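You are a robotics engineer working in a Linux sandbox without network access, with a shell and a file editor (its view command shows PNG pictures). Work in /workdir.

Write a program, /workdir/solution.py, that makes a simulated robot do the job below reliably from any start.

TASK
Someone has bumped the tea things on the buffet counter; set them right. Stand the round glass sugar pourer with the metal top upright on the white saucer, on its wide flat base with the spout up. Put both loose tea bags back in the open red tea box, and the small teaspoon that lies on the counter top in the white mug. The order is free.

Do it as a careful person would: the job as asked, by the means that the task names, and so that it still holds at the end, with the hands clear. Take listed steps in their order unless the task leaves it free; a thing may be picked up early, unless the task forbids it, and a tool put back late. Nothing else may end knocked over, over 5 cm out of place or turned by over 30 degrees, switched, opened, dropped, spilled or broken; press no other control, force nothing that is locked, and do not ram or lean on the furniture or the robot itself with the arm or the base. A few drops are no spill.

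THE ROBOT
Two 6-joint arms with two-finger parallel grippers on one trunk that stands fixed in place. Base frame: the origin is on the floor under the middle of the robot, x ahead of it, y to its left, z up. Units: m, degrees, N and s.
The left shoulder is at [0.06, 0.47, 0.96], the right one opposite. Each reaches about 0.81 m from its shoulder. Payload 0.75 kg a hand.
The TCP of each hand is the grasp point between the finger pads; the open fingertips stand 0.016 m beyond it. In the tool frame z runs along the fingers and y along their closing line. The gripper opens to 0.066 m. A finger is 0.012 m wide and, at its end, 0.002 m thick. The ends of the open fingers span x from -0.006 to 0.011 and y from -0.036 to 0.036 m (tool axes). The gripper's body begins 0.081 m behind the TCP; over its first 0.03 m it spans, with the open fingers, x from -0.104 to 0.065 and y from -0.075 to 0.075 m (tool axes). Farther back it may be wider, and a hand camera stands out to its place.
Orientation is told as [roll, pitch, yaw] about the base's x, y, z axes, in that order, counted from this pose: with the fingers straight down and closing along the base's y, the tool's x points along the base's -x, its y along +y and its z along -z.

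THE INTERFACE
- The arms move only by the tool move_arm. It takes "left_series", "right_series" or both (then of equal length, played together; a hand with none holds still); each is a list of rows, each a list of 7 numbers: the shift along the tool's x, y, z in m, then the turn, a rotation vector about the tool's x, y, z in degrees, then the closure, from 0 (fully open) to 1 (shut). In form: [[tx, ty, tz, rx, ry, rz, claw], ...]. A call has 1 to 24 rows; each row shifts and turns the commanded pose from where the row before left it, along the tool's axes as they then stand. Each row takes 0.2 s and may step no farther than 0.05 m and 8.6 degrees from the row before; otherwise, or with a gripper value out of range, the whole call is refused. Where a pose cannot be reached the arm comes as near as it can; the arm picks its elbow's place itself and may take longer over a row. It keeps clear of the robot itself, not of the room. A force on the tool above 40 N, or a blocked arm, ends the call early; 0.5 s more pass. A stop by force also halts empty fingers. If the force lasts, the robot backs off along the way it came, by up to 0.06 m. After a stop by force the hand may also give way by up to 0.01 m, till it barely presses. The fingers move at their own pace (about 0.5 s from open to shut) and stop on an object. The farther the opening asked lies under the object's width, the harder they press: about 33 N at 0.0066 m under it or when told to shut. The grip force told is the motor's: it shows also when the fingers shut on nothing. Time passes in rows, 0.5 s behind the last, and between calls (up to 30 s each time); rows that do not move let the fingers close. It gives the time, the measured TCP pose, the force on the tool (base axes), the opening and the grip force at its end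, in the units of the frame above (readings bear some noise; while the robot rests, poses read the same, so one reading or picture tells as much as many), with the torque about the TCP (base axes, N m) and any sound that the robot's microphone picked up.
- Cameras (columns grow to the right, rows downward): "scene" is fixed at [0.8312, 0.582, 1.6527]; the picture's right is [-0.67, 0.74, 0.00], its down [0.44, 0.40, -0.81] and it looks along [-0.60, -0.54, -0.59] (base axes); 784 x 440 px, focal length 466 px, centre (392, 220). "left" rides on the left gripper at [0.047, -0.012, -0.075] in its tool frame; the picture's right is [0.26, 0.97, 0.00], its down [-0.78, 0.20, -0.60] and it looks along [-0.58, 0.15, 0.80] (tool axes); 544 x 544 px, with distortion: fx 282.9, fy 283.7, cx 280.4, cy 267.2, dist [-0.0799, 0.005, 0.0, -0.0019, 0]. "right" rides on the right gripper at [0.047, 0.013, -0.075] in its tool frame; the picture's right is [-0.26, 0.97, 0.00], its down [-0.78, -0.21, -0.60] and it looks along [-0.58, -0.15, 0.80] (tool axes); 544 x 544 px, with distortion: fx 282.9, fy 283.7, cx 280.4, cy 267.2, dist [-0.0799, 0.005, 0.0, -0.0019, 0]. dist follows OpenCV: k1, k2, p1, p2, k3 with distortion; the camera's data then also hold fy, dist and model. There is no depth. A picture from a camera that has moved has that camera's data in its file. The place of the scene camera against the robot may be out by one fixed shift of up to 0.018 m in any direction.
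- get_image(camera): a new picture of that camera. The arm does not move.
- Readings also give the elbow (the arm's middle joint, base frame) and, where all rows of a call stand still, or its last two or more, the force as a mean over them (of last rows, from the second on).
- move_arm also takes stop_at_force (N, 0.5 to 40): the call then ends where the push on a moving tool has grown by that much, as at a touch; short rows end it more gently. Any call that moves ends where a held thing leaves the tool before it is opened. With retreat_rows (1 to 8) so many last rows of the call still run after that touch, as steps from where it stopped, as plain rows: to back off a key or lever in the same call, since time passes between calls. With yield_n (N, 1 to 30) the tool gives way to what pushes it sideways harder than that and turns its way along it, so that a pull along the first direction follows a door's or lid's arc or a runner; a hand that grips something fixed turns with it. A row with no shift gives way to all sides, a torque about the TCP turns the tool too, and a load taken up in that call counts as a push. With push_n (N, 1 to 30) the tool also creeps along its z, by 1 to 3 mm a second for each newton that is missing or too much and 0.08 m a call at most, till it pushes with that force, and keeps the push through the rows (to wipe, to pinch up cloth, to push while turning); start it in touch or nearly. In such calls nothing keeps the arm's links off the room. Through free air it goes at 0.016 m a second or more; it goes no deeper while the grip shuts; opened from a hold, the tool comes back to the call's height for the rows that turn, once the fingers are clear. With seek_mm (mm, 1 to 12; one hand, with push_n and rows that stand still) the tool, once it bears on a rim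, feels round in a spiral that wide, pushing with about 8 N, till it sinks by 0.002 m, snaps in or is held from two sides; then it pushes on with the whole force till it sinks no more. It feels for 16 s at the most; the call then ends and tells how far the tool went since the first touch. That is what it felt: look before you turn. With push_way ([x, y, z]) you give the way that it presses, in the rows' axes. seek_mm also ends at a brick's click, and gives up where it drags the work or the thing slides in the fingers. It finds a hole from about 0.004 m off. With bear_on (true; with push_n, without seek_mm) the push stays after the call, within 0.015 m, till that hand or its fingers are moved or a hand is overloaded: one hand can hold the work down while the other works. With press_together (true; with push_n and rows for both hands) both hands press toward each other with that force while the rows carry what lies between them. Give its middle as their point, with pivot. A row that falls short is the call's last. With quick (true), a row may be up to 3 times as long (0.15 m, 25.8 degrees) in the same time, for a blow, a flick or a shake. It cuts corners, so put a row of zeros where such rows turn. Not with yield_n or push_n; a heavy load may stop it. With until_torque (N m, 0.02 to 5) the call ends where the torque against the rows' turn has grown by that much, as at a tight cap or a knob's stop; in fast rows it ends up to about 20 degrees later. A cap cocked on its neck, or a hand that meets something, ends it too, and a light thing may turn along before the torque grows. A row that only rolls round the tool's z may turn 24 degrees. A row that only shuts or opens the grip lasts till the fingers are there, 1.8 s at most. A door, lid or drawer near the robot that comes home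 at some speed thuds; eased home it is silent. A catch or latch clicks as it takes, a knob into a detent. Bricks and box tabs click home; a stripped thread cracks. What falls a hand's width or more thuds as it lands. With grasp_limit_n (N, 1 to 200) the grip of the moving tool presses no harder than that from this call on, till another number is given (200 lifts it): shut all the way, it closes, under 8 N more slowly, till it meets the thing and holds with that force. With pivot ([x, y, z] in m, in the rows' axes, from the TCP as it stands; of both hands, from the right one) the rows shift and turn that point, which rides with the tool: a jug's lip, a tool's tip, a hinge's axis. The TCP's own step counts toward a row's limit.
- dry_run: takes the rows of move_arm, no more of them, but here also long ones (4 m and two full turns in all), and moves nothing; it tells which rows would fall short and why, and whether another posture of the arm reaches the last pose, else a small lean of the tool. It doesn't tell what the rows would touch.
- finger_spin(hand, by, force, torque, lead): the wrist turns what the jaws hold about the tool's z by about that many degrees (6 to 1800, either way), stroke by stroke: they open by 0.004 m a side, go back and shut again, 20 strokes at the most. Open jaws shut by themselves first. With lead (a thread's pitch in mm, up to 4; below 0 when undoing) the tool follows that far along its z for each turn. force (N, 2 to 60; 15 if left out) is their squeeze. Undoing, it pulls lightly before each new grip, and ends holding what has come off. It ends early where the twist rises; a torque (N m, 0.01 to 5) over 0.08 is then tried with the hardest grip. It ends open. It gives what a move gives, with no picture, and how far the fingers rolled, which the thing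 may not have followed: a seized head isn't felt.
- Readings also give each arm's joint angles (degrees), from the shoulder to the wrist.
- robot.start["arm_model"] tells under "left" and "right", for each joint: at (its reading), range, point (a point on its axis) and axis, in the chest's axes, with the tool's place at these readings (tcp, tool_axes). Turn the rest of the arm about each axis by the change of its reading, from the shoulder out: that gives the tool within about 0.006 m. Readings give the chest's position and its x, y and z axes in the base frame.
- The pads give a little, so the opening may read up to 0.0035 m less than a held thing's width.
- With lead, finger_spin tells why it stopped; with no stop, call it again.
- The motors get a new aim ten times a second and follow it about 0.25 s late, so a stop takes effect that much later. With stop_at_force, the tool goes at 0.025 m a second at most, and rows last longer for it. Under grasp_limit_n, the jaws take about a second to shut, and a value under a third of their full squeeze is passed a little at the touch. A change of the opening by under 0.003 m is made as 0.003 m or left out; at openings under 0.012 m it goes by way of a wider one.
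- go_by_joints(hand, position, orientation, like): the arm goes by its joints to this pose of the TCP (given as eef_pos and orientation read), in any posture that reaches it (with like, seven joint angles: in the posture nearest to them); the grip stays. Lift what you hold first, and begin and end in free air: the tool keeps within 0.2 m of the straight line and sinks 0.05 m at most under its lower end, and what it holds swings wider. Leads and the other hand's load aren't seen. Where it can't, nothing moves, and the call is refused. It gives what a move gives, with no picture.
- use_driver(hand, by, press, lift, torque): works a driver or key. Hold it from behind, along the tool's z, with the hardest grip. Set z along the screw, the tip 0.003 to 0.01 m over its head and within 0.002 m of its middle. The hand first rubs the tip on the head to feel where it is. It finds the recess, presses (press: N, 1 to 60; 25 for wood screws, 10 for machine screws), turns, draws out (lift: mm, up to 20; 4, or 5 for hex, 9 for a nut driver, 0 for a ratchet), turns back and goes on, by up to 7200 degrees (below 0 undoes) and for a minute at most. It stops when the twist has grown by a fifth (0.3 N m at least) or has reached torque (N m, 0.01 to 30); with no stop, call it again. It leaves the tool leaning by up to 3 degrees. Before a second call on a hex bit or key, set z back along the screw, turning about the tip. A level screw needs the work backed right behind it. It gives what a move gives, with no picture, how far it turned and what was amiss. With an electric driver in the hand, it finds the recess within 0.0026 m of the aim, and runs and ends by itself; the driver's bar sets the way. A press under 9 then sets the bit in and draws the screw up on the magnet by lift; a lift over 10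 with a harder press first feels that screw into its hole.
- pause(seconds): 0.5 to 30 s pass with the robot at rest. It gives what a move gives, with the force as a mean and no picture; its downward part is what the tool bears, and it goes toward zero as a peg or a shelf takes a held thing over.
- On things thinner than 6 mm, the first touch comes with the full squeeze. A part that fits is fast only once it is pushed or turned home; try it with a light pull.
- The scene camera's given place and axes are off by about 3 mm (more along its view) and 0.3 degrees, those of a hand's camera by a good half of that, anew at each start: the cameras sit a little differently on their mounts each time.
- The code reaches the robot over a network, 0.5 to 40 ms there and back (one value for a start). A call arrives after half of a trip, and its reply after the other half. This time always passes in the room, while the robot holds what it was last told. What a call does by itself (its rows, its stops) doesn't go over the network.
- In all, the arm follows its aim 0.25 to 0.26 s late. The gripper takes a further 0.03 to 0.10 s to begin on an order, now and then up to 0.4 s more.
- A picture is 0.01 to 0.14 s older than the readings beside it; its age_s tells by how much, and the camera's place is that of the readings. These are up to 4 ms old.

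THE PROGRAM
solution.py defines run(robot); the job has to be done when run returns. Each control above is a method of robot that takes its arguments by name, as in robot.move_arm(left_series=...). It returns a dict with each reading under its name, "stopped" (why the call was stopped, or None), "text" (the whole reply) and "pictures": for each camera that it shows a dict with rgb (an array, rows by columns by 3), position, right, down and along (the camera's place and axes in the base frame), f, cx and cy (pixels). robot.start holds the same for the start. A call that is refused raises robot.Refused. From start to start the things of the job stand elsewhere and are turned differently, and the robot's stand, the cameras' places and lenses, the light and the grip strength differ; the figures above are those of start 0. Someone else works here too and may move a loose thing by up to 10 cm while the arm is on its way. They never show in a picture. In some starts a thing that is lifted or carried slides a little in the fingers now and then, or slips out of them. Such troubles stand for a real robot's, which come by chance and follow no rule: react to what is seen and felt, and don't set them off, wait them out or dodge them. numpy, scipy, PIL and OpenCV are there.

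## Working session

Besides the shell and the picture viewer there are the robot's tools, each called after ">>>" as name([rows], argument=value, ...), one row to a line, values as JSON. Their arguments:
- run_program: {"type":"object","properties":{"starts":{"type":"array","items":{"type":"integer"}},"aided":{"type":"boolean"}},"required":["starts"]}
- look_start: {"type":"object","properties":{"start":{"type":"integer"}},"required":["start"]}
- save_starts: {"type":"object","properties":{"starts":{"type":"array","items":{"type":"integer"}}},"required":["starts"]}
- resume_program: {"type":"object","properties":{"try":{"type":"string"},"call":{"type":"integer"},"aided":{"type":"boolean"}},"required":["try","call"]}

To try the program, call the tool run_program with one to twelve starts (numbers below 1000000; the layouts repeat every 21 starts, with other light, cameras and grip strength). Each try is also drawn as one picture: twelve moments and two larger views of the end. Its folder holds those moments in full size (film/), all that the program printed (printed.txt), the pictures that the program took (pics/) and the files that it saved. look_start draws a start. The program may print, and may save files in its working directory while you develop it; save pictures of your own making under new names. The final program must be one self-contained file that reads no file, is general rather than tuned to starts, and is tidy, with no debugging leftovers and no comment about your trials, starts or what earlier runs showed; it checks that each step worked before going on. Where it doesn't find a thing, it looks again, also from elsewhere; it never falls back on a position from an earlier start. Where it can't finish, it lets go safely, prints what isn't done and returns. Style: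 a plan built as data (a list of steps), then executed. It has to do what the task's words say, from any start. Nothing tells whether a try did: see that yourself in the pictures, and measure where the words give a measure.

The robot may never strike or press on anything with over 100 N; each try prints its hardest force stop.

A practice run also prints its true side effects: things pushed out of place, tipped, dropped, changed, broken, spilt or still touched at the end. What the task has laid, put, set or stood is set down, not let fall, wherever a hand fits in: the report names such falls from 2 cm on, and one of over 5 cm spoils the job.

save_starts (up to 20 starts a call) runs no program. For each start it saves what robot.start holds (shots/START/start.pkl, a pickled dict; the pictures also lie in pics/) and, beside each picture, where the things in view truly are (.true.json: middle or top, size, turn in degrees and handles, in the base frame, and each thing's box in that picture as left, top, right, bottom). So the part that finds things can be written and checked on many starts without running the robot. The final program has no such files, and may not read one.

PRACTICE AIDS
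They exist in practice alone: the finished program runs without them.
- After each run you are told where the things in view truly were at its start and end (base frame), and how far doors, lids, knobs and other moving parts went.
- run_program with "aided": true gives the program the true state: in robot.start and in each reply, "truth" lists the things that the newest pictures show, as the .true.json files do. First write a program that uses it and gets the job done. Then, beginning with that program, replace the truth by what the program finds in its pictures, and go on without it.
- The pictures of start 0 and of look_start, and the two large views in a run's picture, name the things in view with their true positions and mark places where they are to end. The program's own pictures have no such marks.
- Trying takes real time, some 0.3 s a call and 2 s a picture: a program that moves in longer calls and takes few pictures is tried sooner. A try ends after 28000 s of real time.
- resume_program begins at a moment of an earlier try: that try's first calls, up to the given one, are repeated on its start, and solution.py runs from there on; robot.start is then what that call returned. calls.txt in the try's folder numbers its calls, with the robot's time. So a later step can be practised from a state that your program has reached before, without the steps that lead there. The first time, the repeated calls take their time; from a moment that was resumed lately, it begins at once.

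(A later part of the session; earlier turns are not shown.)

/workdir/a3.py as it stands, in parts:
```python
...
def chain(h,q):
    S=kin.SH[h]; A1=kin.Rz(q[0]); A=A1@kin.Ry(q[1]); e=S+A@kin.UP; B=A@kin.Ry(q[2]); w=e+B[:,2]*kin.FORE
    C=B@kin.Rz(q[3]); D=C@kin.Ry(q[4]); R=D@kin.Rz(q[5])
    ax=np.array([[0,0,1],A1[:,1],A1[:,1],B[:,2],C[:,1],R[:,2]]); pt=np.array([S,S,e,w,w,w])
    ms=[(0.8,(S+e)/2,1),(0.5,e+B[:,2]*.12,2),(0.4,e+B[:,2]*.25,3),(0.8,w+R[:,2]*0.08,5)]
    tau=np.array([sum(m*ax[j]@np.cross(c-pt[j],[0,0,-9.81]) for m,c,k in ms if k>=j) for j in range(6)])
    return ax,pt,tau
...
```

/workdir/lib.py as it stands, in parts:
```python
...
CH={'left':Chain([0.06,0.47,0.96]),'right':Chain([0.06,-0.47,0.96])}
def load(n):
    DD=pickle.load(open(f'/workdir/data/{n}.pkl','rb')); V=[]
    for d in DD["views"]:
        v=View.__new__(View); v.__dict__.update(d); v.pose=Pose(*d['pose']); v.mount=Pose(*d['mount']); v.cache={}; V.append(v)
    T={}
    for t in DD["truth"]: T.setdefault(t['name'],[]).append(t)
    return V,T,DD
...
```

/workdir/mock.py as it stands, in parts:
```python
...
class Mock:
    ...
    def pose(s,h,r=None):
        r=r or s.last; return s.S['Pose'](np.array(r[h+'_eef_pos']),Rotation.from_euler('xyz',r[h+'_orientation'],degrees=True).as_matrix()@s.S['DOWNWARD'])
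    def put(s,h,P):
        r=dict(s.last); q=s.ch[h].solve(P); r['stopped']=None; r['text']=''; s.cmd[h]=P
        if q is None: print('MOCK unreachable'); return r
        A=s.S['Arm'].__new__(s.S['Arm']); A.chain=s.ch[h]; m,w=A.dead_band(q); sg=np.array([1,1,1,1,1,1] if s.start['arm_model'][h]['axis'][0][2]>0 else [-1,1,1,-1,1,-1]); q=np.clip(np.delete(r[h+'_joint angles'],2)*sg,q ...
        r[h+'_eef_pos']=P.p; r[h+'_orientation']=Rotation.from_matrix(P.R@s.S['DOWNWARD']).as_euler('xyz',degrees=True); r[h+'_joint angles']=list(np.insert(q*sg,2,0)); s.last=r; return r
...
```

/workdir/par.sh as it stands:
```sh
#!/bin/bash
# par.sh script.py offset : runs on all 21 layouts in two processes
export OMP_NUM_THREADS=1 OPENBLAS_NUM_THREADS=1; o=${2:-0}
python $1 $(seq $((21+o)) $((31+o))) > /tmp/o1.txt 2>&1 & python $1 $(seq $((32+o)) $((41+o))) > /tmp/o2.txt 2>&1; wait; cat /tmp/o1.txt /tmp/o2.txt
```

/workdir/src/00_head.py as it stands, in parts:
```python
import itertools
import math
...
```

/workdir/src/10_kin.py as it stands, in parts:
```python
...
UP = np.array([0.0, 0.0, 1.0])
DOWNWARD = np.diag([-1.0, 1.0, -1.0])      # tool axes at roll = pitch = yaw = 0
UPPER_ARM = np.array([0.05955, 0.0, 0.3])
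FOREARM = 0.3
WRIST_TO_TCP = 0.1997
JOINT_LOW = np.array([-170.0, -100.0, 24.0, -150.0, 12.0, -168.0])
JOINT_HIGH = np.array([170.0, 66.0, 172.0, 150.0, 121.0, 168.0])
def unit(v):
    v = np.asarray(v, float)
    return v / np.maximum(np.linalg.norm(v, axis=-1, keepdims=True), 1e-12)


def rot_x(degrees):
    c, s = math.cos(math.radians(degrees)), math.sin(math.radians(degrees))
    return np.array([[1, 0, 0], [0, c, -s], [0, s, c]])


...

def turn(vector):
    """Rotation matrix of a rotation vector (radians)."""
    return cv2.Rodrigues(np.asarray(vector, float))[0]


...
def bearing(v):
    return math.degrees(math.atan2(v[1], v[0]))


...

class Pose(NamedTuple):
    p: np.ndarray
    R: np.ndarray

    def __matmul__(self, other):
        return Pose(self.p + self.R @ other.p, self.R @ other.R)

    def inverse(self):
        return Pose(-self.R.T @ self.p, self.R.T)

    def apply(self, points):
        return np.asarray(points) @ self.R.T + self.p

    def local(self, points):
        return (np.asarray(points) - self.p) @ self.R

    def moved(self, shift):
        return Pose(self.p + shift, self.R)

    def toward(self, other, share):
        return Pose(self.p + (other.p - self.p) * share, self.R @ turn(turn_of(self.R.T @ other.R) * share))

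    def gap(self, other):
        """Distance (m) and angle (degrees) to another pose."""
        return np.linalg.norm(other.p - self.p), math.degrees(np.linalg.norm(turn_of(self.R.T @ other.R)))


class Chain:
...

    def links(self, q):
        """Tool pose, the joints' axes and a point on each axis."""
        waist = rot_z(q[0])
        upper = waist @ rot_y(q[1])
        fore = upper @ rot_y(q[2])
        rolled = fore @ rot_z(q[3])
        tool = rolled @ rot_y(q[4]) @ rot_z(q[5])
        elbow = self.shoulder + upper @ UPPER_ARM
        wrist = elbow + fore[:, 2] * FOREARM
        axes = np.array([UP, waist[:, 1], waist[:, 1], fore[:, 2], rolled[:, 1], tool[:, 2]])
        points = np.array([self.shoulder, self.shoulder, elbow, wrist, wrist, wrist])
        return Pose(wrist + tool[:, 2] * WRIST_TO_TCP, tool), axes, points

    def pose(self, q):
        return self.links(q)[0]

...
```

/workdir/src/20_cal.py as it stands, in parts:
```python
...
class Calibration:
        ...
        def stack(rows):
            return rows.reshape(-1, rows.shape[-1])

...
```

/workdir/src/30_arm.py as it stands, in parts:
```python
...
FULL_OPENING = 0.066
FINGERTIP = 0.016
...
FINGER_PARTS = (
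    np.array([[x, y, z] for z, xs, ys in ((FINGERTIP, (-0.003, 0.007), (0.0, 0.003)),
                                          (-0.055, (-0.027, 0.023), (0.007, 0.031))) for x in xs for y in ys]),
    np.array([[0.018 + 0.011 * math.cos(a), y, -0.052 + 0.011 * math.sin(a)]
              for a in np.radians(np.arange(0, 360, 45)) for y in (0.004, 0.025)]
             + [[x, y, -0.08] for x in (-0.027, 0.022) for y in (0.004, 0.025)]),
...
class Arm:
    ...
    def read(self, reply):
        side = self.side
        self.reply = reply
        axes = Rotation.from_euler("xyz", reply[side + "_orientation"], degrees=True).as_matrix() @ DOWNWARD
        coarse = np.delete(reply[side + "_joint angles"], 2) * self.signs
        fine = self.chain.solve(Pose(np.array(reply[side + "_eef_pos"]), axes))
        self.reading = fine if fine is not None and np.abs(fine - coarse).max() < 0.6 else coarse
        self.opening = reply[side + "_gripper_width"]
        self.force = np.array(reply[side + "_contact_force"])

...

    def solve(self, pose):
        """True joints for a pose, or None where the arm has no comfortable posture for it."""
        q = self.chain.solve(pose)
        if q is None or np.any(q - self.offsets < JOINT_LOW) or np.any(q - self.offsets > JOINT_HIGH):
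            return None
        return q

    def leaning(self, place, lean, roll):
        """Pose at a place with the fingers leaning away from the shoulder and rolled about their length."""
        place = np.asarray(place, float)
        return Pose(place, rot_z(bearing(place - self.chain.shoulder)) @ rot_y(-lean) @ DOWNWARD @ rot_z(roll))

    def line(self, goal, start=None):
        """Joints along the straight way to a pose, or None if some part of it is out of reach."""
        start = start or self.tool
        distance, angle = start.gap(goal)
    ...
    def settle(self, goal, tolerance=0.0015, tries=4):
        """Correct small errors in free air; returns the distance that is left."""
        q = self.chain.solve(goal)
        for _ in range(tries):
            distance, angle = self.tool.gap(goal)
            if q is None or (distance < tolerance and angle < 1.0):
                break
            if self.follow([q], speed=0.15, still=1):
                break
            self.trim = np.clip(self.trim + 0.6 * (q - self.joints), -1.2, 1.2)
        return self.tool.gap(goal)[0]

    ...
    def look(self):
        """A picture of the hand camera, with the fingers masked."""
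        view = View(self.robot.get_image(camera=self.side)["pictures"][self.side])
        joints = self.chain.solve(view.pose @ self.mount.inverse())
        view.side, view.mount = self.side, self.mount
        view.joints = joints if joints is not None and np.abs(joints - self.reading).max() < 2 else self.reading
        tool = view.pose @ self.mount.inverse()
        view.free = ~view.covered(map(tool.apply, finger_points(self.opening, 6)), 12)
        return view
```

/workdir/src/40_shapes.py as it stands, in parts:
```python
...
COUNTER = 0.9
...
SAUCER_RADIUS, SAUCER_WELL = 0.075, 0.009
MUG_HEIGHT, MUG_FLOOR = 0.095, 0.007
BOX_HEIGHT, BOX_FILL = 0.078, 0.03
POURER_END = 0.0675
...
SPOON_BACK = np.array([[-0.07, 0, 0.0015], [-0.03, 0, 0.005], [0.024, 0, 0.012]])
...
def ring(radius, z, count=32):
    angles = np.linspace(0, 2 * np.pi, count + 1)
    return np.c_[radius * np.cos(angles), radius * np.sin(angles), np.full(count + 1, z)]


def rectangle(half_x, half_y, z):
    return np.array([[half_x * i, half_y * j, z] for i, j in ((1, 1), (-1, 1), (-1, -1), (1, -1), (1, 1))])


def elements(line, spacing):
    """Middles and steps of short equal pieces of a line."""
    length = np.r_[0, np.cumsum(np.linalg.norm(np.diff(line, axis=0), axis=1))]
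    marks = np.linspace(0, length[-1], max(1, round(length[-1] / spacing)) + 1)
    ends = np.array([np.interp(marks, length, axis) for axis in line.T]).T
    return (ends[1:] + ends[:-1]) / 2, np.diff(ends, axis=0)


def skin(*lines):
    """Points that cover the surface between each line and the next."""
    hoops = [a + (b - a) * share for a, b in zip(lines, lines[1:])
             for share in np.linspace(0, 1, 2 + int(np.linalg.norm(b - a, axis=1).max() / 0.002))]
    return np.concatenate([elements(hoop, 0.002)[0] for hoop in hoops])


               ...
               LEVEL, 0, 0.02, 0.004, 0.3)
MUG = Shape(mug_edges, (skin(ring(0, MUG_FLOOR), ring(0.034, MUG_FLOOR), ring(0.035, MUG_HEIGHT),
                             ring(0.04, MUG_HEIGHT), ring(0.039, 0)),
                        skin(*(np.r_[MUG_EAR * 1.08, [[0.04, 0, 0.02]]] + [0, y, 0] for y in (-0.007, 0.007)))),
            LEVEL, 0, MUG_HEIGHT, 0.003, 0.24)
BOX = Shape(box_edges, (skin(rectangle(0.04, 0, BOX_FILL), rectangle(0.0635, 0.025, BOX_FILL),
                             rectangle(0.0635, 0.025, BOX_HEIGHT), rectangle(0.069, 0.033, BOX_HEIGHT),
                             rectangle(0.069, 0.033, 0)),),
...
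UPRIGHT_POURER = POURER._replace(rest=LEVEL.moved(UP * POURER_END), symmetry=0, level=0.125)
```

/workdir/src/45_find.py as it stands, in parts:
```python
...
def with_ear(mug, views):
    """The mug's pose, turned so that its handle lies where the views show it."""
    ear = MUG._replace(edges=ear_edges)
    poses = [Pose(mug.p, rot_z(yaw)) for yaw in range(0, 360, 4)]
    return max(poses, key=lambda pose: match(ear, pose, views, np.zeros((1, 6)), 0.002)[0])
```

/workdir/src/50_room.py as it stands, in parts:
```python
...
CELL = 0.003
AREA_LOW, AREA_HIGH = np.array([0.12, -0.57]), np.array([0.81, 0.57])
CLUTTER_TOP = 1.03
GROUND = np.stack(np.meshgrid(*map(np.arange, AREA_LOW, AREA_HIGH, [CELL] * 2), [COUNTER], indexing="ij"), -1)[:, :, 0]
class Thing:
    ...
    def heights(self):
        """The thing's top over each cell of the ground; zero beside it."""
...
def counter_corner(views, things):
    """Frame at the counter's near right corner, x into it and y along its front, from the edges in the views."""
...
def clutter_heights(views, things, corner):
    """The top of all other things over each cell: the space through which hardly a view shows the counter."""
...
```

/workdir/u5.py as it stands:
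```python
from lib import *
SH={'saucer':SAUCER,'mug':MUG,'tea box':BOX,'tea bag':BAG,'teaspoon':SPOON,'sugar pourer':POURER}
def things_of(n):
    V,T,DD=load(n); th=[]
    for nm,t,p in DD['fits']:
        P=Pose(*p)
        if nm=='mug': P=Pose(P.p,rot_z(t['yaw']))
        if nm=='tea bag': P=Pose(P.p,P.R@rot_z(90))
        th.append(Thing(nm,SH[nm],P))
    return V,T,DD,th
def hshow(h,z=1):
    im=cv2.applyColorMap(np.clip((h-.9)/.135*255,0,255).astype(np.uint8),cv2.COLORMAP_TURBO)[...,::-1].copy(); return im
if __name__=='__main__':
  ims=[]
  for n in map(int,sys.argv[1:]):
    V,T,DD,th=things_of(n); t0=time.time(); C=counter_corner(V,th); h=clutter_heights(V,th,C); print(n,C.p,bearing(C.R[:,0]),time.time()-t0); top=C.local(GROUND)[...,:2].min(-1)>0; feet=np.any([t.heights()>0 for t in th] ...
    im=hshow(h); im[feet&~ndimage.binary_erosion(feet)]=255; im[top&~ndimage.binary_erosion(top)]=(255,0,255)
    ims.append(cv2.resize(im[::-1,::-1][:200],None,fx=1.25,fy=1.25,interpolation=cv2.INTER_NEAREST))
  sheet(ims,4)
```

View /workdir/pics/m.png

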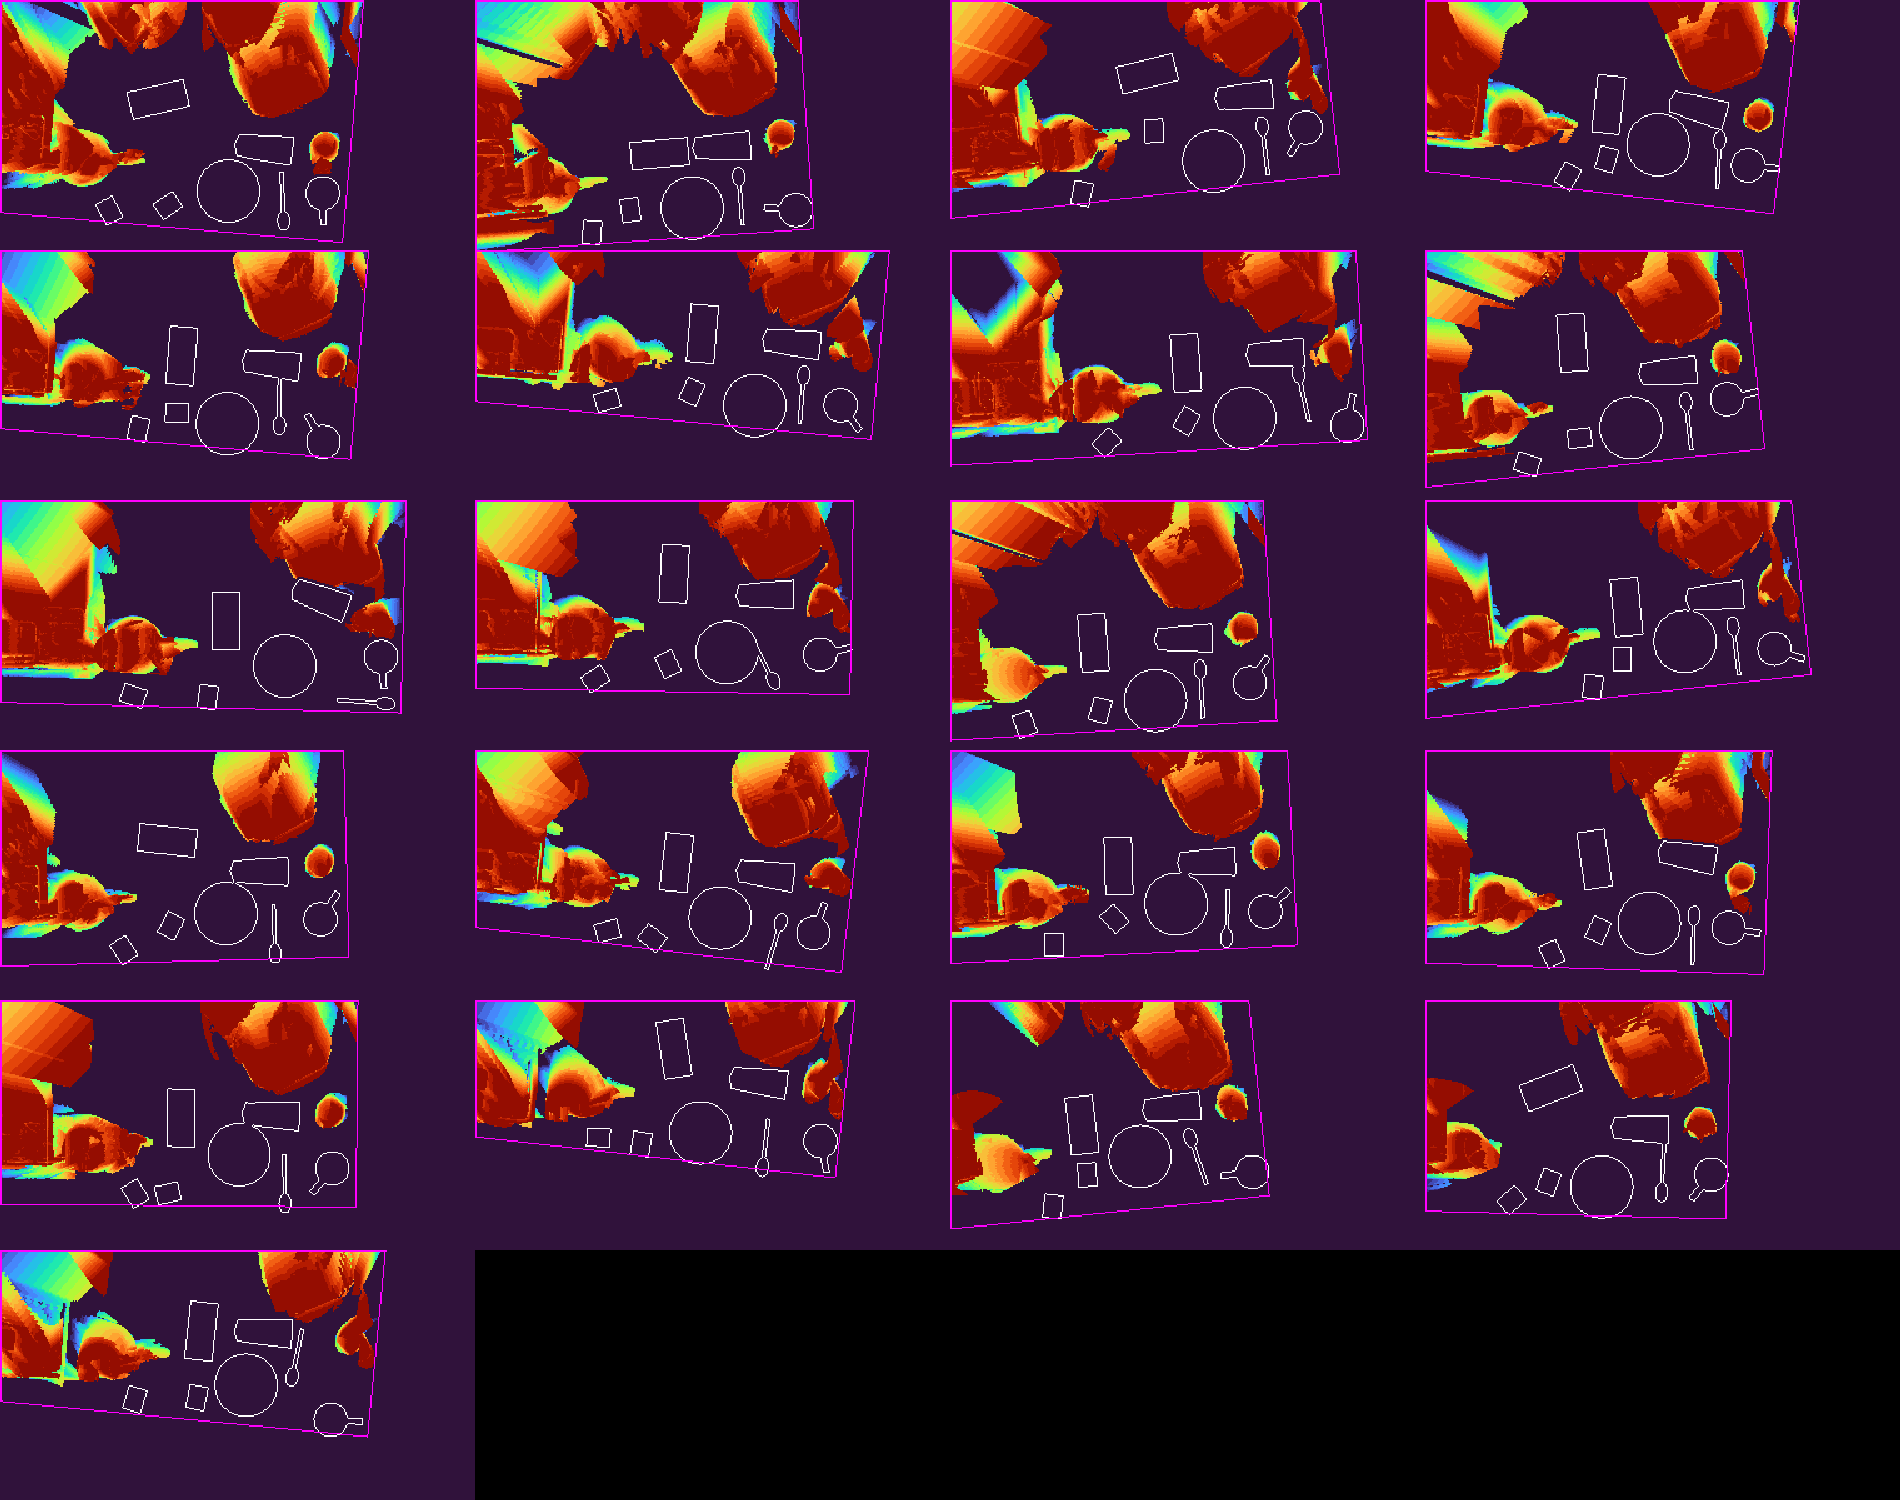

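```bash
cd /workdir
python - <<'E'
s=open('/workdir/src/10_kin.py').read()
a=s.index('def rot_x'); b=s.index('def turn(')
s=s[:a]+'''def rot(axis, degrees):
    """Rotation matrices about the x, y or z axis (0, 1, 2), for one angle or an array of them."""
    angle = np.radians(degrees)
    matrix = np.zeros(np.shape(angle) + (3, 3))
    a, b = (axis + 1) % 3, (axis + 2) % 3
    matrix[..., axis, axis] = 1
    matrix[..., a, a] = matrix[..., b, b] = np.cos(angle)
    matrix[..., b, a], matrix[..., a, b] = np.sin(angle), -np.sin(angle)
    return matrix


rot_x, rot_y, rot_z = (functools.partial(rot, axis) for axis in range(3))


'''+s[b:]
s=s.replace("    return math.degrees(math.atan2(v[1], v[0]))","    return np.degrees(np.arctan2(v[..., 1], v[..., 0]))")
a=s.index('class Pose'); b=s.index('    def moved')
s=s[:a]+'''class Pose(NamedTuple):
    """A place and axes, or arrays of them."""
    p: np.ndarray
    R: np.ndarray

    def __matmul__(self, other):
        return Pose(self.p + (self.R @ other.p[..., None])[..., 0], self.R @ other.R)

    def inverse(self):
        back = np.swapaxes(self.R, -1, -2)
        return Pose(-(back @ self.p[..., None])[..., 0], back)

    def apply(self, points):
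        return np.asarray(points) @ np.swapaxes(self.R, -1, -2) + (self.p[:, None] if self.p.ndim > 1 else self.p)

    def local(self, points):
        return self.inverse().apply(points)

    def pick(self, index):
        return Pose(self.p[index], self.R[index])

'''+s[b:]
a=s.index('    def solve(self, pose):')
s=s[:a]+'''    def solve(self, pose):
        """Joint angles for tool poses (elbow up, wrist bent down). Out of reach, the elbow's angle is below zero."""
        wrist = pose.p - pose.R[..., 2] * WRIST_TO_TCP - self.shoulder
        length = np.linalg.norm(UPPER_ARM)
        cosine = ((wrist ** 2).sum(-1) - length ** 2 - FOREARM ** 2) / (2 * length * FOREARM)
        bend = np.arccos(np.clip(cosine, -1, 1))
        crank = math.atan2(UPPER_ARM[0], UPPER_ARM[2])
        lean = (np.arctan2(np.hypot(wrist[..., 0], wrist[..., 1]), wrist[..., 2])
                - np.arctan2(FOREARM * np.sin(bend), length + FOREARM * np.cos(bend)))
        waist, shoulder, elbow = bearing(wrist), np.degrees(lean - crank), np.degrees(bend + crank)
        m = rot_y(-shoulder - elbow) @ rot_z(-waist) @ pose.R
        hand = np.degrees([np.arctan2(m[..., 1, 2], m[..., 0, 2]), np.arccos(np.clip(m[..., 2, 2], -1, 1)),
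                           np.arctan2(m[..., 2, 1], -m[..., 2, 0])])
        return np.stack([waist, shoulder, np.where(cosine > 1, 100 * (1 - cosine), elbow), *hand], -1)
'''
open('/workdir/src/10_kin.py','w').write(s)
s=open('/workdir/src/00_head.py').read()
s=s.replace('import itertools','import functools\nimport itertools')
open('/workdir/src/00_head.py','w').write(s)
s=open('/workdir/src/30_arm.py').read()
s=s.replace("fine if fine is not None and np.abs","fine if np.abs").replace("joints if joints is not None and np.abs","joints if np.abs")
s=s.replace("if q is None or np.any(q - self.offsets < JOINT_LOW)","if np.any(q - self.offsets < JOINT_LOW)")
s=s.replace("if q is None or (distance < tolerance and angle < 1.0):","if distance < tolerance and angle < 1.0:")
open('/workdir/src/30_arm.py','w').write(s)
E
sed -i "s/if q is None: print('MOCK unreachable')/if q[2]<0: print('MOCK unreachable')/" mock.py
python - <<'E'
import sys; sys.path.insert(0,'/workdir')
from lib import *
import pickle
log=pickle.load(open('/workdir/runs/012_start21/log.pkl','rb')); print(log[0][2]['arm_model']['right'])
q=np.array([10,20,70,15,60,100.]); P=CH['right'].pose(q); print(CH['right'].solve(P))
import scipy; print(scipy.__version__, np.__version__)
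E
```

```text
{'at': [-0.05, -19.3, 0.0, 90.93, 0.1, 108.85, -0.09], 'range': [[-175.0, 175.0], [-104.0, 70.0], [0.0, 0.0], [2.0, 178.0], [-175.0, 175.0], [-105.0, 126.0], [-175.0, 175.0]], 'point': [[0.06, -0.47, -0.0481], [0.06, -0.47, 0.0], [0.06, -0.47, 0.0], [0.0171, -0.47, 0.3028], [0.2069, -0.4701, 0.3658], [0.3018, -0.4702, 0.3973], [0.3009, -0.47, 0.2926]], 'axis': [[0.0, 0.0, 1.0], [0.0009, 1.0, 0.0], [0.0, 0.0, 0.0], [0.0009, 1.0, 0.0], [0.9491, -0.0008, 0.3151], [0.0003, 1.0, 0.0017], [-0.0085, 0.0017, -1.0]], 'slides': [False, False, False, False, False, False, False], 'tcp': [0.3002, -0.4699, 0.1976], 'tool_axes': [[-1.0, -0.0004, 0.0077], [-0.0004, 1.0, 0.0017], [-0.0077, 0.0017, -1.0]]}
[ 10.  20.  70.  15.  60. 100.]
1.16.1 2.3.5
```

```bash
cd /workdir && python - <<'E'
s=open('/workdir/src/10_kin.py').read()
a=s.index('    def links'); b=s.index('    def pose(self')
s=s[:a]+'''    def links(self, q):
        """Tool pose, the joints' axes and a point on each axis, for one set of angles or an array of them."""
        q = np.transpose(q)
        waist = rot_z(q[0])
        upper = waist @ rot_y(q[1])
        fore = upper @ rot_y(q[2])
        rolled = fore @ rot_z(q[3])
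        tool = rolled @ rot_y(q[4]) @ rot_z(q[5])
        elbow = self.shoulder + upper @ UPPER_ARM
        wrist = elbow + fore[..., 2] * FOREARM
        axes = np.array([waist[..., 2], waist[..., 1], waist[..., 1], fore[..., 2], rolled[..., 1], tool[..., 2]])
        points = np.array(np.broadcast_arrays(self.shoulder, self.shoulder, elbow, wrist, wrist, wrist))
        return Pose(wrist + tool[..., 2] * WRIST_TO_TCP, tool), axes, points

'''+s[b:]
open('/workdir/src/10_kin.py','w').write(s)
s=open('/workdir/src/40_shapes.py').read()
s=s.replace("skin(ring(0, MUG_FLOOR), ring(0.034, MUG_FLOOR), ring(0.035, MUG_HEIGHT),\n                             ring(0.04, MUG_HEIGHT), ring(0.039, 0))","skin(ring(0.036, MUG_HEIGHT), ring(0.04, MUG_HEIGHT), ring(0.039, 0))")
s=s.replace("skin(rectangle(0.04, 0, BOX_FILL), rectangle(0.0635, 0.025, BOX_FILL),\n                             rectangle(0.0635","skin(rectangle(0.0635")
open('/workdir/src/40_shapes.py','w').write(s)
E
cat >> src/50_room.py <<'E'


class Space:
    """Distances to what stands on the counter, taken as solid from its top down, and to the shelf above."""

    def __init__(self, heights, corner):
        self.corner = corner
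        levels = COUNTER + CELL * np.arange(64)
        self.distances = (ndimage.distance_transform_edt(heights[..., None] < levels + 1e-4) * CELL).astype(np.float32)

    def gaps(self, points):
        cells = (points - np.r_[AREA_LOW, COUNTER]) / CELL
        gaps = ndimage.map_coordinates(self.distances, np.moveaxis(cells, -1, 0), order=1, mode="nearest")
        depth = (points - self.corner.p) @ self.corner.R[:, 0]
        return np.minimum(gaps, np.maximum(SHELF_FRONT - depth, SHELF_BOTTOM - points[..., 2]))
E
sed -i 's/^CLUTTER_TOP = 1.03/CLUTTER_TOP = 1.03\nSHELF_FRONT, SHELF_BOTTOM = 0.42, 1.18      # behind the counter'"'"'s edge; above the floor/' src/50_room.py
cat > src/55_plan.py <<'E'
# ---------------------------------------------------------------- planning

def block(low, high, spacing=0.018):
    """Points on the faces of a box."""
    axes = [np.linspace(a, b, 1 + math.ceil((b - a) / spacing)) for a, b in zip(low, high)]
    points = np.stack(np.meshgrid(*axes), -1).reshape(-1, 3)
    return points[((points == low) | (points == high)).any(1)]


PALM = np.concatenate([block((-0.026, -0.076, -0.105), (0.026, 0.076, -0.074)),        # rail
                       block((0.04, -0.027, -0.099), (0.067, 0.027, -0.07)),           # camera
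                       block((-0.127, -0.026, -0.155), (-0.055, 0.026, -0.098), 0.025),  # bracket
                       *(ring(0.04, z, 8) for z in (-0.125, -0.155, -0.185, -0.215, -0.24))])
FINGER_EDGES = np.concatenate([FINGER_PARTS[0][:4] + (FINGER_PARTS[0][4:] - FINGER_PARTS[0][:4]) * share
                               for share in np.linspace(0, 1, 9)])
PAD = np.array([0.002, 0.0, FINGERTIP])


def fingers(opening):
    """Points on both fingers, for one opening or an array of them."""
    finger = FINGER_EDGES + np.multiply.outer(opening, [0, 0.5, 0])[..., None, :]
    return np.concatenate([finger, finger * [1, -1, 1]], -2)


def hand_gaps(space, tools, opening, load=None):
    """How far the points of the hand, and of a load given in its axes, are from touching anything."""
    palm = tools.apply(PALM)
    gaps = [np.minimum(space.gaps(palm), palm[..., 2] - COUNTER) - 0.004, space.gaps(tools.apply(fingers(opening)))]
    return np.concatenate(gaps + ([] if load is None else [space.gaps(tools.apply(load))]), -1)


def crowding(gaps):
    """A cost that is 10 at a touch and fades within 15 mm."""
    nearness = np.exp(-np.maximum(gaps, -0.005) / 0.005)
    return 10 * nearness.max(-1) + 0.2 * np.maximum(nearness - 0.5, 0).sum(-1)


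def strain(arm, q):
    """A cost for joints near their limits and for a stretched elbow; 10 or more beyond the limits."""
    q = q - arm.offsets
    beyond = np.maximum(JOINT_LOW - q, q - JOINT_HIGH).max(-1)
    return (np.where(beyond > 0, 10 + beyond, (np.maximum(beyond + 10, 0) / 5) ** 2)
            + (np.clip(55 - q[..., 2], 0, 35) / 25) ** 2 + (np.clip(30 - q[..., 4], 0, 20) / 20) ** 2)


def cheapest(cost, bounds, start=None, rounds=45):
    """The least value of a cost function of arrays within bounds, and where it is."""
    result = optimize.differential_evolution(cost, bounds, x0=start, maxiter=rounds, popsize=12, tol=0.003, seed=0,
                                             recombination=0.85, polish=False, vectorized=True, updating="deferred")
    return result.fun, result.x


def way_in(tools):
    """The upward direction that lies square to the fingers' closing line."""
    across = tools.R[..., 1]
    return unit(UP - across * across[..., 2:])


class Transfer:
    """Taking a thing to a target. Subclasses turn a few numbers into the hand's poses for gripping and letting go."""

    def __init__(self, thing, target):
        self.thing, self.target = thing, target

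    def flat_grips(self, along, tilt, cant, opening, flip):
        """Hand poses with the fingertips on the counter, on both sides of a flat thing."""
        axes = self.thing.pose.R @ rot_x(cant) @ rot_y(tilt) @ DOWNWARD @ rot_z(flip)
        tools = Pose(self.thing.pose.p + np.multiply.outer(along, self.thing.pose.R[:, 0]) - axes @ PAD, axes)
        lowest = tools.apply(fingers(opening))[..., 2].min(-1)
        return tools.moved(np.multiply.outer(self.thing.pose.p[2] - lowest, UP))

    def lowered(self, places, axes, floor):
        """Poses of the thing over places of the target, with its lowest point at given heights."""
        lowest = Pose(np.zeros(places.shape), axes).apply(self.outline)[..., 2].min(-1)
        return Pose(self.target.pose.apply(places) + np.multiply.outer(floor - lowest, UP), axes)

    def grip_cost(self, arm, space, x):
        tools, opening, cost = self.grips(*x)
        q = arm.chain.solve(tools)
        above = arm.chain.solve(tools.moved(0.06 * way_in(tools)))
        return cost + crowding(hand_gaps(space, tools, opening)) + (strain(arm, q) + strain(arm, above)) / 2

    def release_cost(self, arm, space, hold, y):
        tools, hold, cost = self.releases(hold, *y)
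        above = tools.moved(self.entry * UP)
        gaps = hand_gaps(space, tools, self.width + self.let_go, hold.apply(self.outline) if self.inside else None)
        return cost + crowding(gaps) + (strain(arm, arm.chain.solve(tools)) + strain(arm, arm.chain.solve(above))) / 2

    def plan(self, arm, space):
        """The cost of the best way for an arm to do it, and the numbers of its grip."""
        count = len(self.grip_bounds)

        def total(numbers, flip):
            x, y = (*numbers[:count], flip), numbers[count:]
            grips = self.grips(*x)[0]
            hold = grips.inverse() @ self.thing.pose
            travel = np.abs(arm.chain.solve(self.releases(hold, *y)[0]) - arm.chain.solve(grips)).max(-1)
            return self.grip_cost(arm, space, x) + self.release_cost(arm, space, hold, y) + travel / 150

        plans = []
        for flip in (0, 180):
            cost, numbers = cheapest(functools.partial(total, flip=flip), self.grip_bounds + self.release_bounds)
            plans.append((cost, (*numbers[:count], flip), numbers[count:]))
        return min(plans, key=lambda plan: plan[0])


class BagToBox(Transfer):
    width, force, let_go, entry, inside = 0.044, 5, 0.008, 0.06, True
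    outline = np.concatenate([elements(rectangle(0.028, 0.022, z), 0.008)[0] for z in (0.001, 0.009)])
    grip_bounds = [(-0.02, 0.02), (-50, 50), (-4, 4), (0.056, FULL_OPENING)]
    release_bounds = [(-0.03, 0.03), (-0.012, 0.012), (0.004, 0.03), (-180, 180), (-90, 90), (-45, 45)]

    def grips(self, along, tilt, cant, opening, flip):
        cost = (along / 0.025) ** 2 + (tilt / 50) ** 2 + (cant / 4) ** 2 + (FULL_OPENING - opening) / 0.01
        return self.flat_grips(along, tilt, cant, opening, flip), opening, cost

    def releases(self, hold, x, y, drop, yaw, tilt, cant):
        bags = self.lowered(np.stack([x, y, 0 * x], -1), self.target.pose.R @ rot_z(yaw) @ rot_x(cant) @ rot_y(tilt),
                            BOX_FILL + drop)
        return bags @ hold.inverse(), hold, (bags.p[..., 2] - COUNTER - BOX_FILL - 0.025) / 0.006


class SpoonToMug(Transfer):
    width, force, let_go, entry, inside = 0.007, 30, 0.014, 0.1, True
    outline = np.r_[ring(1, 0.008, 10) * [0.0225, 0.0145, 1] + [0.0475, 0, 0], elements(SPOON_BACK, 0.008)[0]]
    grip_bounds = [(-0.056, 0.015), (-50, 50), (-14, 14), (0.016, 0.03)]
    release_bounds = [(-0.025, 0.025), (-0.025, 0.025), (0.004, 0.035), (-180, 180), (-25, 25), (-25, 25)]

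    def grips(self, along, tilt, cant, opening, flip):
        cost = ((along + 0.04) / 0.04) ** 2 + (tilt / 50) ** 2 + (cant / 10) ** 2 + (0.03 - opening) / 0.01
        return self.flat_grips(along, tilt, cant, opening, flip), opening, cost

    def releases(self, hold, x, y, drop, yaw, tilt, cant):
        spoons = self.lowered(np.stack([x, y, 0 * x], -1), rot_z(yaw) @ rot_x(cant) @ rot_y(90 + tilt), MUG_FLOOR + drop)
        return spoons @ hold.inverse(), hold, drop / 0.005


class PourerToSaucer(Transfer):
    """The pourer is held lightly by its neck, so that it swings upright under its own weight."""
    width, force, let_go, entry, inside = 0.054, 6, 0.012, 0.03, False
    outline = np.concatenate([ring(radius, z, 12) for radius, z in ((0.034, -POURER_END), (0.032, -0.035), (0.03, 0))])
    neck, pivot = 0.047, np.array([0.002, 0.0, 0.003])
    grip_bounds = [(-55, 55), (-30, 30), (-90, 90)]
    release_bounds = [(-180, 180), (-60, 60)]

    def at_neck(self, pourer, axes):
        return Pose(pourer.apply(UP * self.neck) - axes @ self.pivot, axes)

    def grips(self, tilt, cant, yaw, flip):
        pourer = self.thing.pose
        if pourer.R[2, 2] > 0.7:
            heading = rot_z(yaw)
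        else:
            heading = rot_z(bearing(pourer.R[:, 2])) @ rot_x(cant)
        tools = self.at_neck(pourer, heading @ rot_y(tilt) @ DOWNWARD @ rot_z(flip))
        palm = pourer.local(tools.apply(PALM))
        beside = np.hypot(palm[..., 0], palm[..., 1]) - np.interp(palm[..., 2], (-POURER_END, 0.05), (0.034, 0.026))
        gaps = np.concatenate([np.maximum(beside, np.abs(palm[..., 2]) - POURER_END) - 0.002,
                               tools.apply(fingers(FULL_OPENING))[..., 2] - COUNTER + 0.004], -1)
        return tools, FULL_OPENING, crowding(gaps) + (tilt / 50) ** 2 + (cant / 20) ** 2

    def releases(self, hold, yaw, tilt):
        pourer = UPRIGHT_POURER.rest.moved(self.target.pose.p + UP * SAUCER_WELL)
        tools = self.at_neck(pourer, rot_z(yaw) @ rot_y(tilt) @ DOWNWARD)
        return tools, tools.inverse() @ pourer, (tilt / 60) ** 2
E
cat > u7.py <<'E'
from u5 import *
import os
class A:
    def __init__(s,side,DD): s.side=side; s.chain=CH[side]; s.offsets=np.degrees(DD['errors'][side][:6])
def setup(n):
    V,T,DD,th=things_of(n); f=f'/tmp/clut{n}.pkl'
    if not os.path.exists(f):
        C=counter_corner(V,th); pickle.dump((tuple(C),clutter_heights(V,th,C)),open(f,'wb'))
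    C,h=pickle.load(open(f,'rb')); return V,DD,th,Pose(*C),h
if __name__=='__main__':
  kinds=os.environ.get('K','bsp')
  for n in map(int,sys.argv[1:]):
    V,DD,th,C,h=setup(n); by=lambda k:[t for t in th if t.name==k]; left=list(th)
    for K,cls,t,g,sides in [('b',BagToBox,b,by('tea box')[0],['left']) for b in by('tea bag')]+[('s',SpoonToMug,by('teaspoon')[0],by('mug')[0],['right']),('p',PourerToSaucer,by('sugar pourer')[0],by('saucer')[0],['right','left'])]:
        left.remove(t)
        if K not in kinds: continue
        t0=time.time(); sp=Space(np.max([h]+[o.heights() for o in left],0),C); t1=time.time(); tr=cls(t,g)
        for side in sides:
            a=A(side,DD); c,x,y=tr.plan(a,sp); G,op,gc=tr.grips(*x); hold=G.inverse()@t.pose; Rl,hold,rc=tr.releases(hold,*y)
            g1=hand_gaps(sp,G,op).min(); g2=hand_gaps(sp,Rl,tr.width+tr.let_go,hold.apply(tr.outline) if tr.inside else None).min()
            f=lambda v:' '.join('%.0f'%(k*1000 if abs(k)<.07 else k) for k in v)
            print(n,K,side[0],'c%.1f'%c,'gap %.0f %.0f'%(g1*1e3,g2*1e3),'x',f(x),'y',f(y),'el %.0f %.0f'%(a.chain.solve(G)[2],a.chain.solve(Rl)[2]),'%.0fs'%(time.time()-t1),flush=True)
E
K=b ./par.sh u7.py 100
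```

```text
121 b l c3.1 gap 22 11 x -11 -26 -26 65 180 y -7 -6 4 91 67 -0 el 71 68 1s
121 b l c3.5 gap 25 11 x 8 33 1 65 0 y 12 -8 4 -91 -68 -0 el 135 69 1s
122 b l c3.5 gap 26 12 x 10 32 0 66 0 y -4 -7 4 -90 -68 2 el 123 84 1s
122 b l c3.5 gap 28 12 x 10 32 -1 66 0 y -14 -8 4 -92 -68 -0 el 148 85 1s
123 b l c5.0 gap 15 11 x 18 34 -0 66 0 y 9 -5 5 -108 -83 -2 el 77 53 1s
123 b l c4.9 gap 36 11 x 20 26 -0 65 180 y 18 -3 5 -96 -81 -1 el 133 51 1s
124 b l c4.9 gap 20 8 x 12 29 -2 65 180 y 12 8 7 84 -56 14 el 102 55 1s
124 b l c8.7 gap 33 0 x 10 30 -1 66 0 y 18 11 4 21 -0 1 el 128 60 1s
125 b l c7.0 gap 13 9 x -9 -27 -3 63 0 y -6 12 14 -104 52 -16 el 51 53 1s
125 b l c8.6 gap 21 9 x 11 34 0 66 0 y 5 -9 20 -87 -55 -37 el 131 52 1s
126 b l c10.0 gap 25 0 x -12 39 -0 65 180 y 27 12 5 -33 5 2 el 83 48 1s
126 b l c33.5 gap -4 7 x 20 33 -3 64 0 y -16 6 10 106 -78 36 el 115 49 1s
127 b l c3.9 gap 42 10 x 18 17 -1 65 0 y 2 -6 4 -88 -72 -1 el 70 48 1s
127 b l c9.4 gap 22 0 x 14 32 -1 65 180 y -12 11 6 142 2 -0 el 131 61 1s
128 b l c3.2 gap 21 9 x -13 -15 1 66 180 y 2 -7 5 91 64 1 el 85 58 1s
128 b l c3.2 gap 33 11 x 13 33 -1 66 180 y -17 -6 4 -86 -71 2 el 119 64 1s
129 b l c8.5 gap 50 0 x 4 24 1 65 180 y -8 12 4 149 0 3 el 95 55 1s
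129 b l c13.5 gap 7 0 x 20 49 -59 65 180 y -8 5 5 167 -2 2 el 93 80 1s
130 b l c5.7 gap 19 10 x -20 -5 -1 65 180 y -12 -6 11 108 71 3 el 61 53 1s
130 b l c6.5 gap 10 12 x 20 37 0 65 0 y -8 -4 4 -72 -89 8 el 138 51 1s
131 b l c3.0 gap 29 10 x 11 24 0 65 0 y -4 -7 4 -89 -63 3 el 129 98 1s
131 b l c3.0 gap 41 12 x 13 27 -0 66 0 y -8 -7 5 -90 -70 0 el 151 98 1s
132 b l c3.7 gap 16 12 x 15 11 -0 66 0 y -7 -8 9 -90 -67 0 el 76 65 1s
132 b l c3.1 gap 55 13 x 18 22 -16 64 0 y -7 -7 4 -89 -71 -1 el 113 59 1s
133 b l c4.9 gap 20 8 x -1 -3 1 64 180 y 9 -10 19 89 48 0 el 83 78 1s
133 b l c3.2 gap 45 11 x 12 26 0 65 0 y 2 -7 4 -90 -67 1 el 122 71 1s
134 b l c4.5 gap 25 14 x 18 28 -1 61 0 y -4 8 7 94 -76 3 el 80 51 1s
134 b l c10.2 gap 11 9 x 18 36 -3 64 0 y 24 -11 24 -94 -53 -28 el 131 52 1s
135 b l c4.0 gap 19 9 x 5 32 1 66 180 y -2 -8 8 -90 -58 1 el 89 61 1s
135 b l c6.5 gap 18 9 x 18 43 -50 65 180 y -5 11 7 105 -58 -28 el 149 50 1s
136 b l c3.0 gap 23 11 x 10 27 -0 66 0 y -1 -7 4 -91 -67 -1 el 115 66 1s
136 b l c2.9 gap 40 10 x 9 28 -0 65 0 y -16 -7 4 -89 -65 0 el 125 71 1s
137 b l c3.3 gap 20 10 x -8 -20 -1 65 180 y 20 -7 7 91 60 -0 el 76 59 1s
137 b l c3.2 gap 34 11 x 12 29 -1 64 0 y 13 -7 4 -90 -64 3 el 117 56 1s
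138 b l c7.0 gap 21 8 x -7 -6 1 66 180 y -25 -8 22 124 67 4 el 58 52 1s
138 b l c6.8 gap 12 9 x -18 -30 -1 65 180 y -19 -4 9 116 89 -9 el 64 53 1s
139 b l c3.0 gap 23 12 x 17 20 -1 66 0 y -1 -6 4 -89 -70 -1 el 116 90 1s
139 b l c3.0 gap 50 11 x 14 24 -0 66 0 y 13 -6 4 -89 -70 2 el 143 88 1s
140 b l c4.0 gap 18 11 x 9 30 0 66 0 y 10 -7 4 -90 -67 0 el 135 72 1s
140 b l c3.0 gap 27 13 x 17 27 39 66 0 y 12 -7 4 -91 -75 -15 el 146 82 1s
141 b l c9.7 gap 22 0 x 15 39 1 65 180 y 27 12 4 12 -0 1 el 99 50 1s
141 b l c6.9 gap 31 7 x 16 24 -1 65 0 y -4 5 11 93 -65 27 el 114 48 1s
```

```bash
cd /workdir && python - <<'E'
s=open('/workdir/src/55_plan.py').read()
s=s.replace('''        for flip in (0, 180):
            cost, numbers = cheapest(functools.partial(total, flip=flip), self.grip_bounds + self.release_bounds)''','''        for flip, bounds in itertools.product((0, 180), self.release_bounds):
            cost, numbers = cheapest(functools.partial(total, flip=flip), self.grip_bounds + bounds)''')
s=s.replace("release_bounds = [(-0.03, 0.03), (-0.012, 0.012), (0.004, 0.03), (-180, 180), (-90, 90), (-45, 45)]","release_bounds = [[(-0.03, 0.03), (-0.012, 0.012), (0.004, 0.025), yaw, tilt, (-45, 45)]\n                      for yaw in ((-140, -40), (40, 140)) for tilt in ((-85, -40), (40, 85))]")
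s=s.replace("release_bounds = [(-0.025, 0.025), (-0.025, 0.025), (0.004, 0.035), (-180, 180), (-25, 25), (-25, 25)]","release_bounds = [[(-0.025, 0.025), (-0.025, 0.025), (0.004, 0.035), (yaw - 80, yaw + 80), (-25, 25), (-25, 25)]\n                      for yaw in (-120, 0, 120)]")
s=s.replace("release_bounds = [(-180, 180), (-60, 60)]","release_bounds = [[(yaw - 80, yaw + 80), (-60, 60)] for yaw in (-120, 0, 120)]")
s=s.replace("return 10 * nearness.max(-1) + 0.2 * np.maximum(nearness - 0.5, 0).sum(-1)","return 10 * nearness.max(-1) + 10 * nearness.max(-1) ** 3 + 2 * np.maximum(nearness - 0.5, 0).sum(-1)")
s=s.replace("A cost that is 10 at a touch","A cost that is over 20 at a touch")
open('/workdir/src/55_plan.py','w').write(s)
E
K=sp ./par.sh u7.py 100
```

```text
121 s r c3.7 gap 13 19 x -39 -6 12 30 0 y -15 4 4 -188 -16 -2 el 63 115 3s
121 p r c7.3 gap 4 73 x -14 -7 -39 180 y -102 22 el 48 57 1s
121 p l c4.4 gap 8 97 x 55 10 22 180 y -99 -19 el 59 59 2s
122 s r c2.0 gap 18 21 x -48 -18 -4 30 0 y 9 10 4 -45 -8 -0 el 91 97 3s
122 p r c3.1 gap 15 77 x -18 -14 -60 0 y 87 -25 el 45 57 1s
122 p l c3.5 gap 10 76 x 4 -13 4 180 y -75 -3 el 42 60 2s
123 s r c1.8 gap 28 20 x -51 -19 -1 30 180 y 5 -16 4 -113 -14 3 el 105 102 3s
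123 p r c5.9 gap 14 97 x -2 -23 25 0 y 73 -18 el 33 58 1s
123 p l c24.3 gap 1 73 x 55 -30 31 180 y -78 -45 el 24 57 2s
124 s r c2.3 gap 21 19 x -54 -32 -1 30 0 y -15 -9 4 -64 -15 -0 el 104 81 3s
124 p r c24.0 gap 1 36 x -17 -23 37 180 y -115 36 el 38 56 1s
124 p l c37.9 gap 0 70 x 45 -29 25 180 y 154 33 el 27 56 2s
125 s r c3.8 gap 12 13 x -39 11 5 30 180 y 9 -12 6 156 -24 -2 el 55 112 3s
125 p r c4.9 gap 12 97 x -18 -18 -42 0 y 76 -29 el 41 55 1s
125 p l c4.9 gap 11 97 x 46 -16 65 180 y -95 -25 el 34 57 2s
126 s r c2.6 gap 16 21 x -55 -28 4 30 180 y -5 -13 4 -72 -9 -1 el 114 91 3s
126 p r c7.4 gap 11 97 x 2 -25 -51 0 y 62 -13 el 39 60 1s
126 p l c87.3 gap 9 98 x 48 -30 -50 180 y -57 -51 el -46 54 2s
127 s r c3.4 gap 16 16 x -55 19 -9 30 180 y -1 -1 4 -110 -2 1 el 82 129 2s
127 p r c4.0 gap 15 98 x 17 -17 26 180 y -76 -0 el 39 61 1s
127 p l c78.0 gap 5 77 x 54 -22 -7 180 y -64 -54 el -34 51 2s
128 s r c1.6 gap 31 20 x -43 -9 0 30 0 y -16 -0 4 -78 -13 1 el 79 89 3s
128 p r c6.5 gap 16 97 x -22 -22 -60 0 y 80 -39 el 33 55 1s
128 p l c1.2 gap 19 97 x 36 -16 -30 180 y -89 -13 el 53 63 2s
129 s r c1.6 gap 28 21 x -40 -11 1 30 180 y -2 -13 4 -96 -7 1 el 110 114 2s
129 p r c35.8 gap 0 97 x -12 -29 -21 0 y 52 -13 el 62 70 1s
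129 p l c139.2 gap 0 76 x 44 -30 62 180 y -59 -50 el -69 53 2s
130 s r c15.8 gap 5 11 x 5 -14 -14 19 180 y -14 16 28 -133 -23 8 el 57 120 3s
130 p r c11.7 gap 9 97 x 1 -30 -77 0 y 62 -25 el 32 56 1s
130 p l c52.4 gap 0 97 x 51 -28 9 180 y -63 -38 el -4 54 2s
131 s r c2.1 gap 16 19 x -53 -9 2 30 180 y -16 -4 4 -40 -13 6 el 82 84 3s
131 p r c5.5 gap 20 97 x -21 -21 19 0 y 81 -32 el 36 55 1s
131 p l c1.0 gap 21 97 x 32 -68 38 180 y -95 -12 el 67 73 2s
132 s r c2.2 gap 22 20 x -56 -32 -0 29 180 y -16 6 4 -134 -7 1 el 113 115 3s
132 p r c29.4 gap 0 59 x -7 -21 -74 180 y -107 27 el 35 56 1s
132 p l c37.7 gap 0 45 x 53 -26 -38 180 y -74 -50 el 25 55 2s
133 s r c3.9 gap 11 18 x -42 5 10 29 180 y 15 2 4 -194 -16 -2 el 57 109 3s
133 p r c28.4 gap 0 47 x -16 -20 57 180 y -105 32 el 40 55 1s
133 p l c11.5 gap 2 97 x 46 -1 -26 180 y -89 -27 el 47 56 2s
134 s r c1.7 gap 46 20 x -51 -14 -0 30 0 y -16 5 4 -62 -10 8 el 101 106 3s
134 p r c3.6 gap 11 94 x -6 -15 -31 0 y 71 -23 el 47 57 1s
134 p l c21.9 gap 1 75 x 54 -14 55 180 y -91 -35 el 24 55 3s
135 s r c7.2 gap 7 12 x -39 12 13 30 180 y 16 3 5 156 -24 -6 el 53 94 3s
135 p r c33.6 gap 0 84 x -21 -21 -23 0 y 73 -38 el 34 56 1s
135 p l c14.5 gap 2 80 x 53 5 -24 180 y -75 -29 el 42 58 2s
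136 s r c1.8 gap 27 19 x -45 -22 -0 30 180 y -14 6 4 -122 -17 -33 el 92 115 3s
136 p r c38.3 gap 0 78 x -17 -30 0 0 y 66 -30 el 35 57 1s
136 p l c36.4 gap 0 97 x 43 -29 48 180 y -199 18 el 47 56 2s
137 s r c4.0 gap 8 19 x -47 1 6 29 0 y -16 0 4 139 -15 0 el 65 94 3s
137 p r c32.0 gap 0 95 x -17 -17 -63 0 y 76 -31 el 39 54 1s
137 p l c26.9 gap 0 64 x 55 -6 -41 180 y -84 -37 el 37 57 2s
138 s r c2.4 gap 17 17 x -46 10 4 30 180 y -7 14 4 124 -20 -1 el 53 80 2s
138 p r c13.4 gap 8 98 x -20 -29 28 0 y 62 -46 el 30 56 1s
138 p l c79.1 gap 7 97 x 33 -30 -35 180 y -45 -33 el -34 55 2s
139 s r c3.5 gap 15 21 x -54 -12 -11 30 180 y 16 2 4 -73 -11 -2 el 62 84 2s
139 p r c83.5 gap 0 89 x -24 -30 34 0 y 59 -50 el -16 48 1s
139 p l c3.6 gap 10 97 x 50 11 27 180 y -92 -15 el 57 60 2s
140 s r c10.7 gap 7 6 x -51 34 7 27 180 y -5 7 8 194 -14 -10 el 47 121 3s
140 p r c55.9 gap 19 98 x -24 -30 2 0 y 70 -50 el -8 52 1s
140 p l c0.9 gap 20 97 x 28 -0 32 0 y 50 5 el 63 74 2s
141 s r c14.1 gap 4 13 x -27 14 -14 16 180 y -7 14 20 -175 -23 5 el 56 139 2s
141 p r c14.4 gap 4 38 x -36 -26 -52 180 y -106 35 el 28 53 1s
141 p l c78.7 gap 5 68 x 12 -30 -42 0 y 115 43 el -31 56 2s
```

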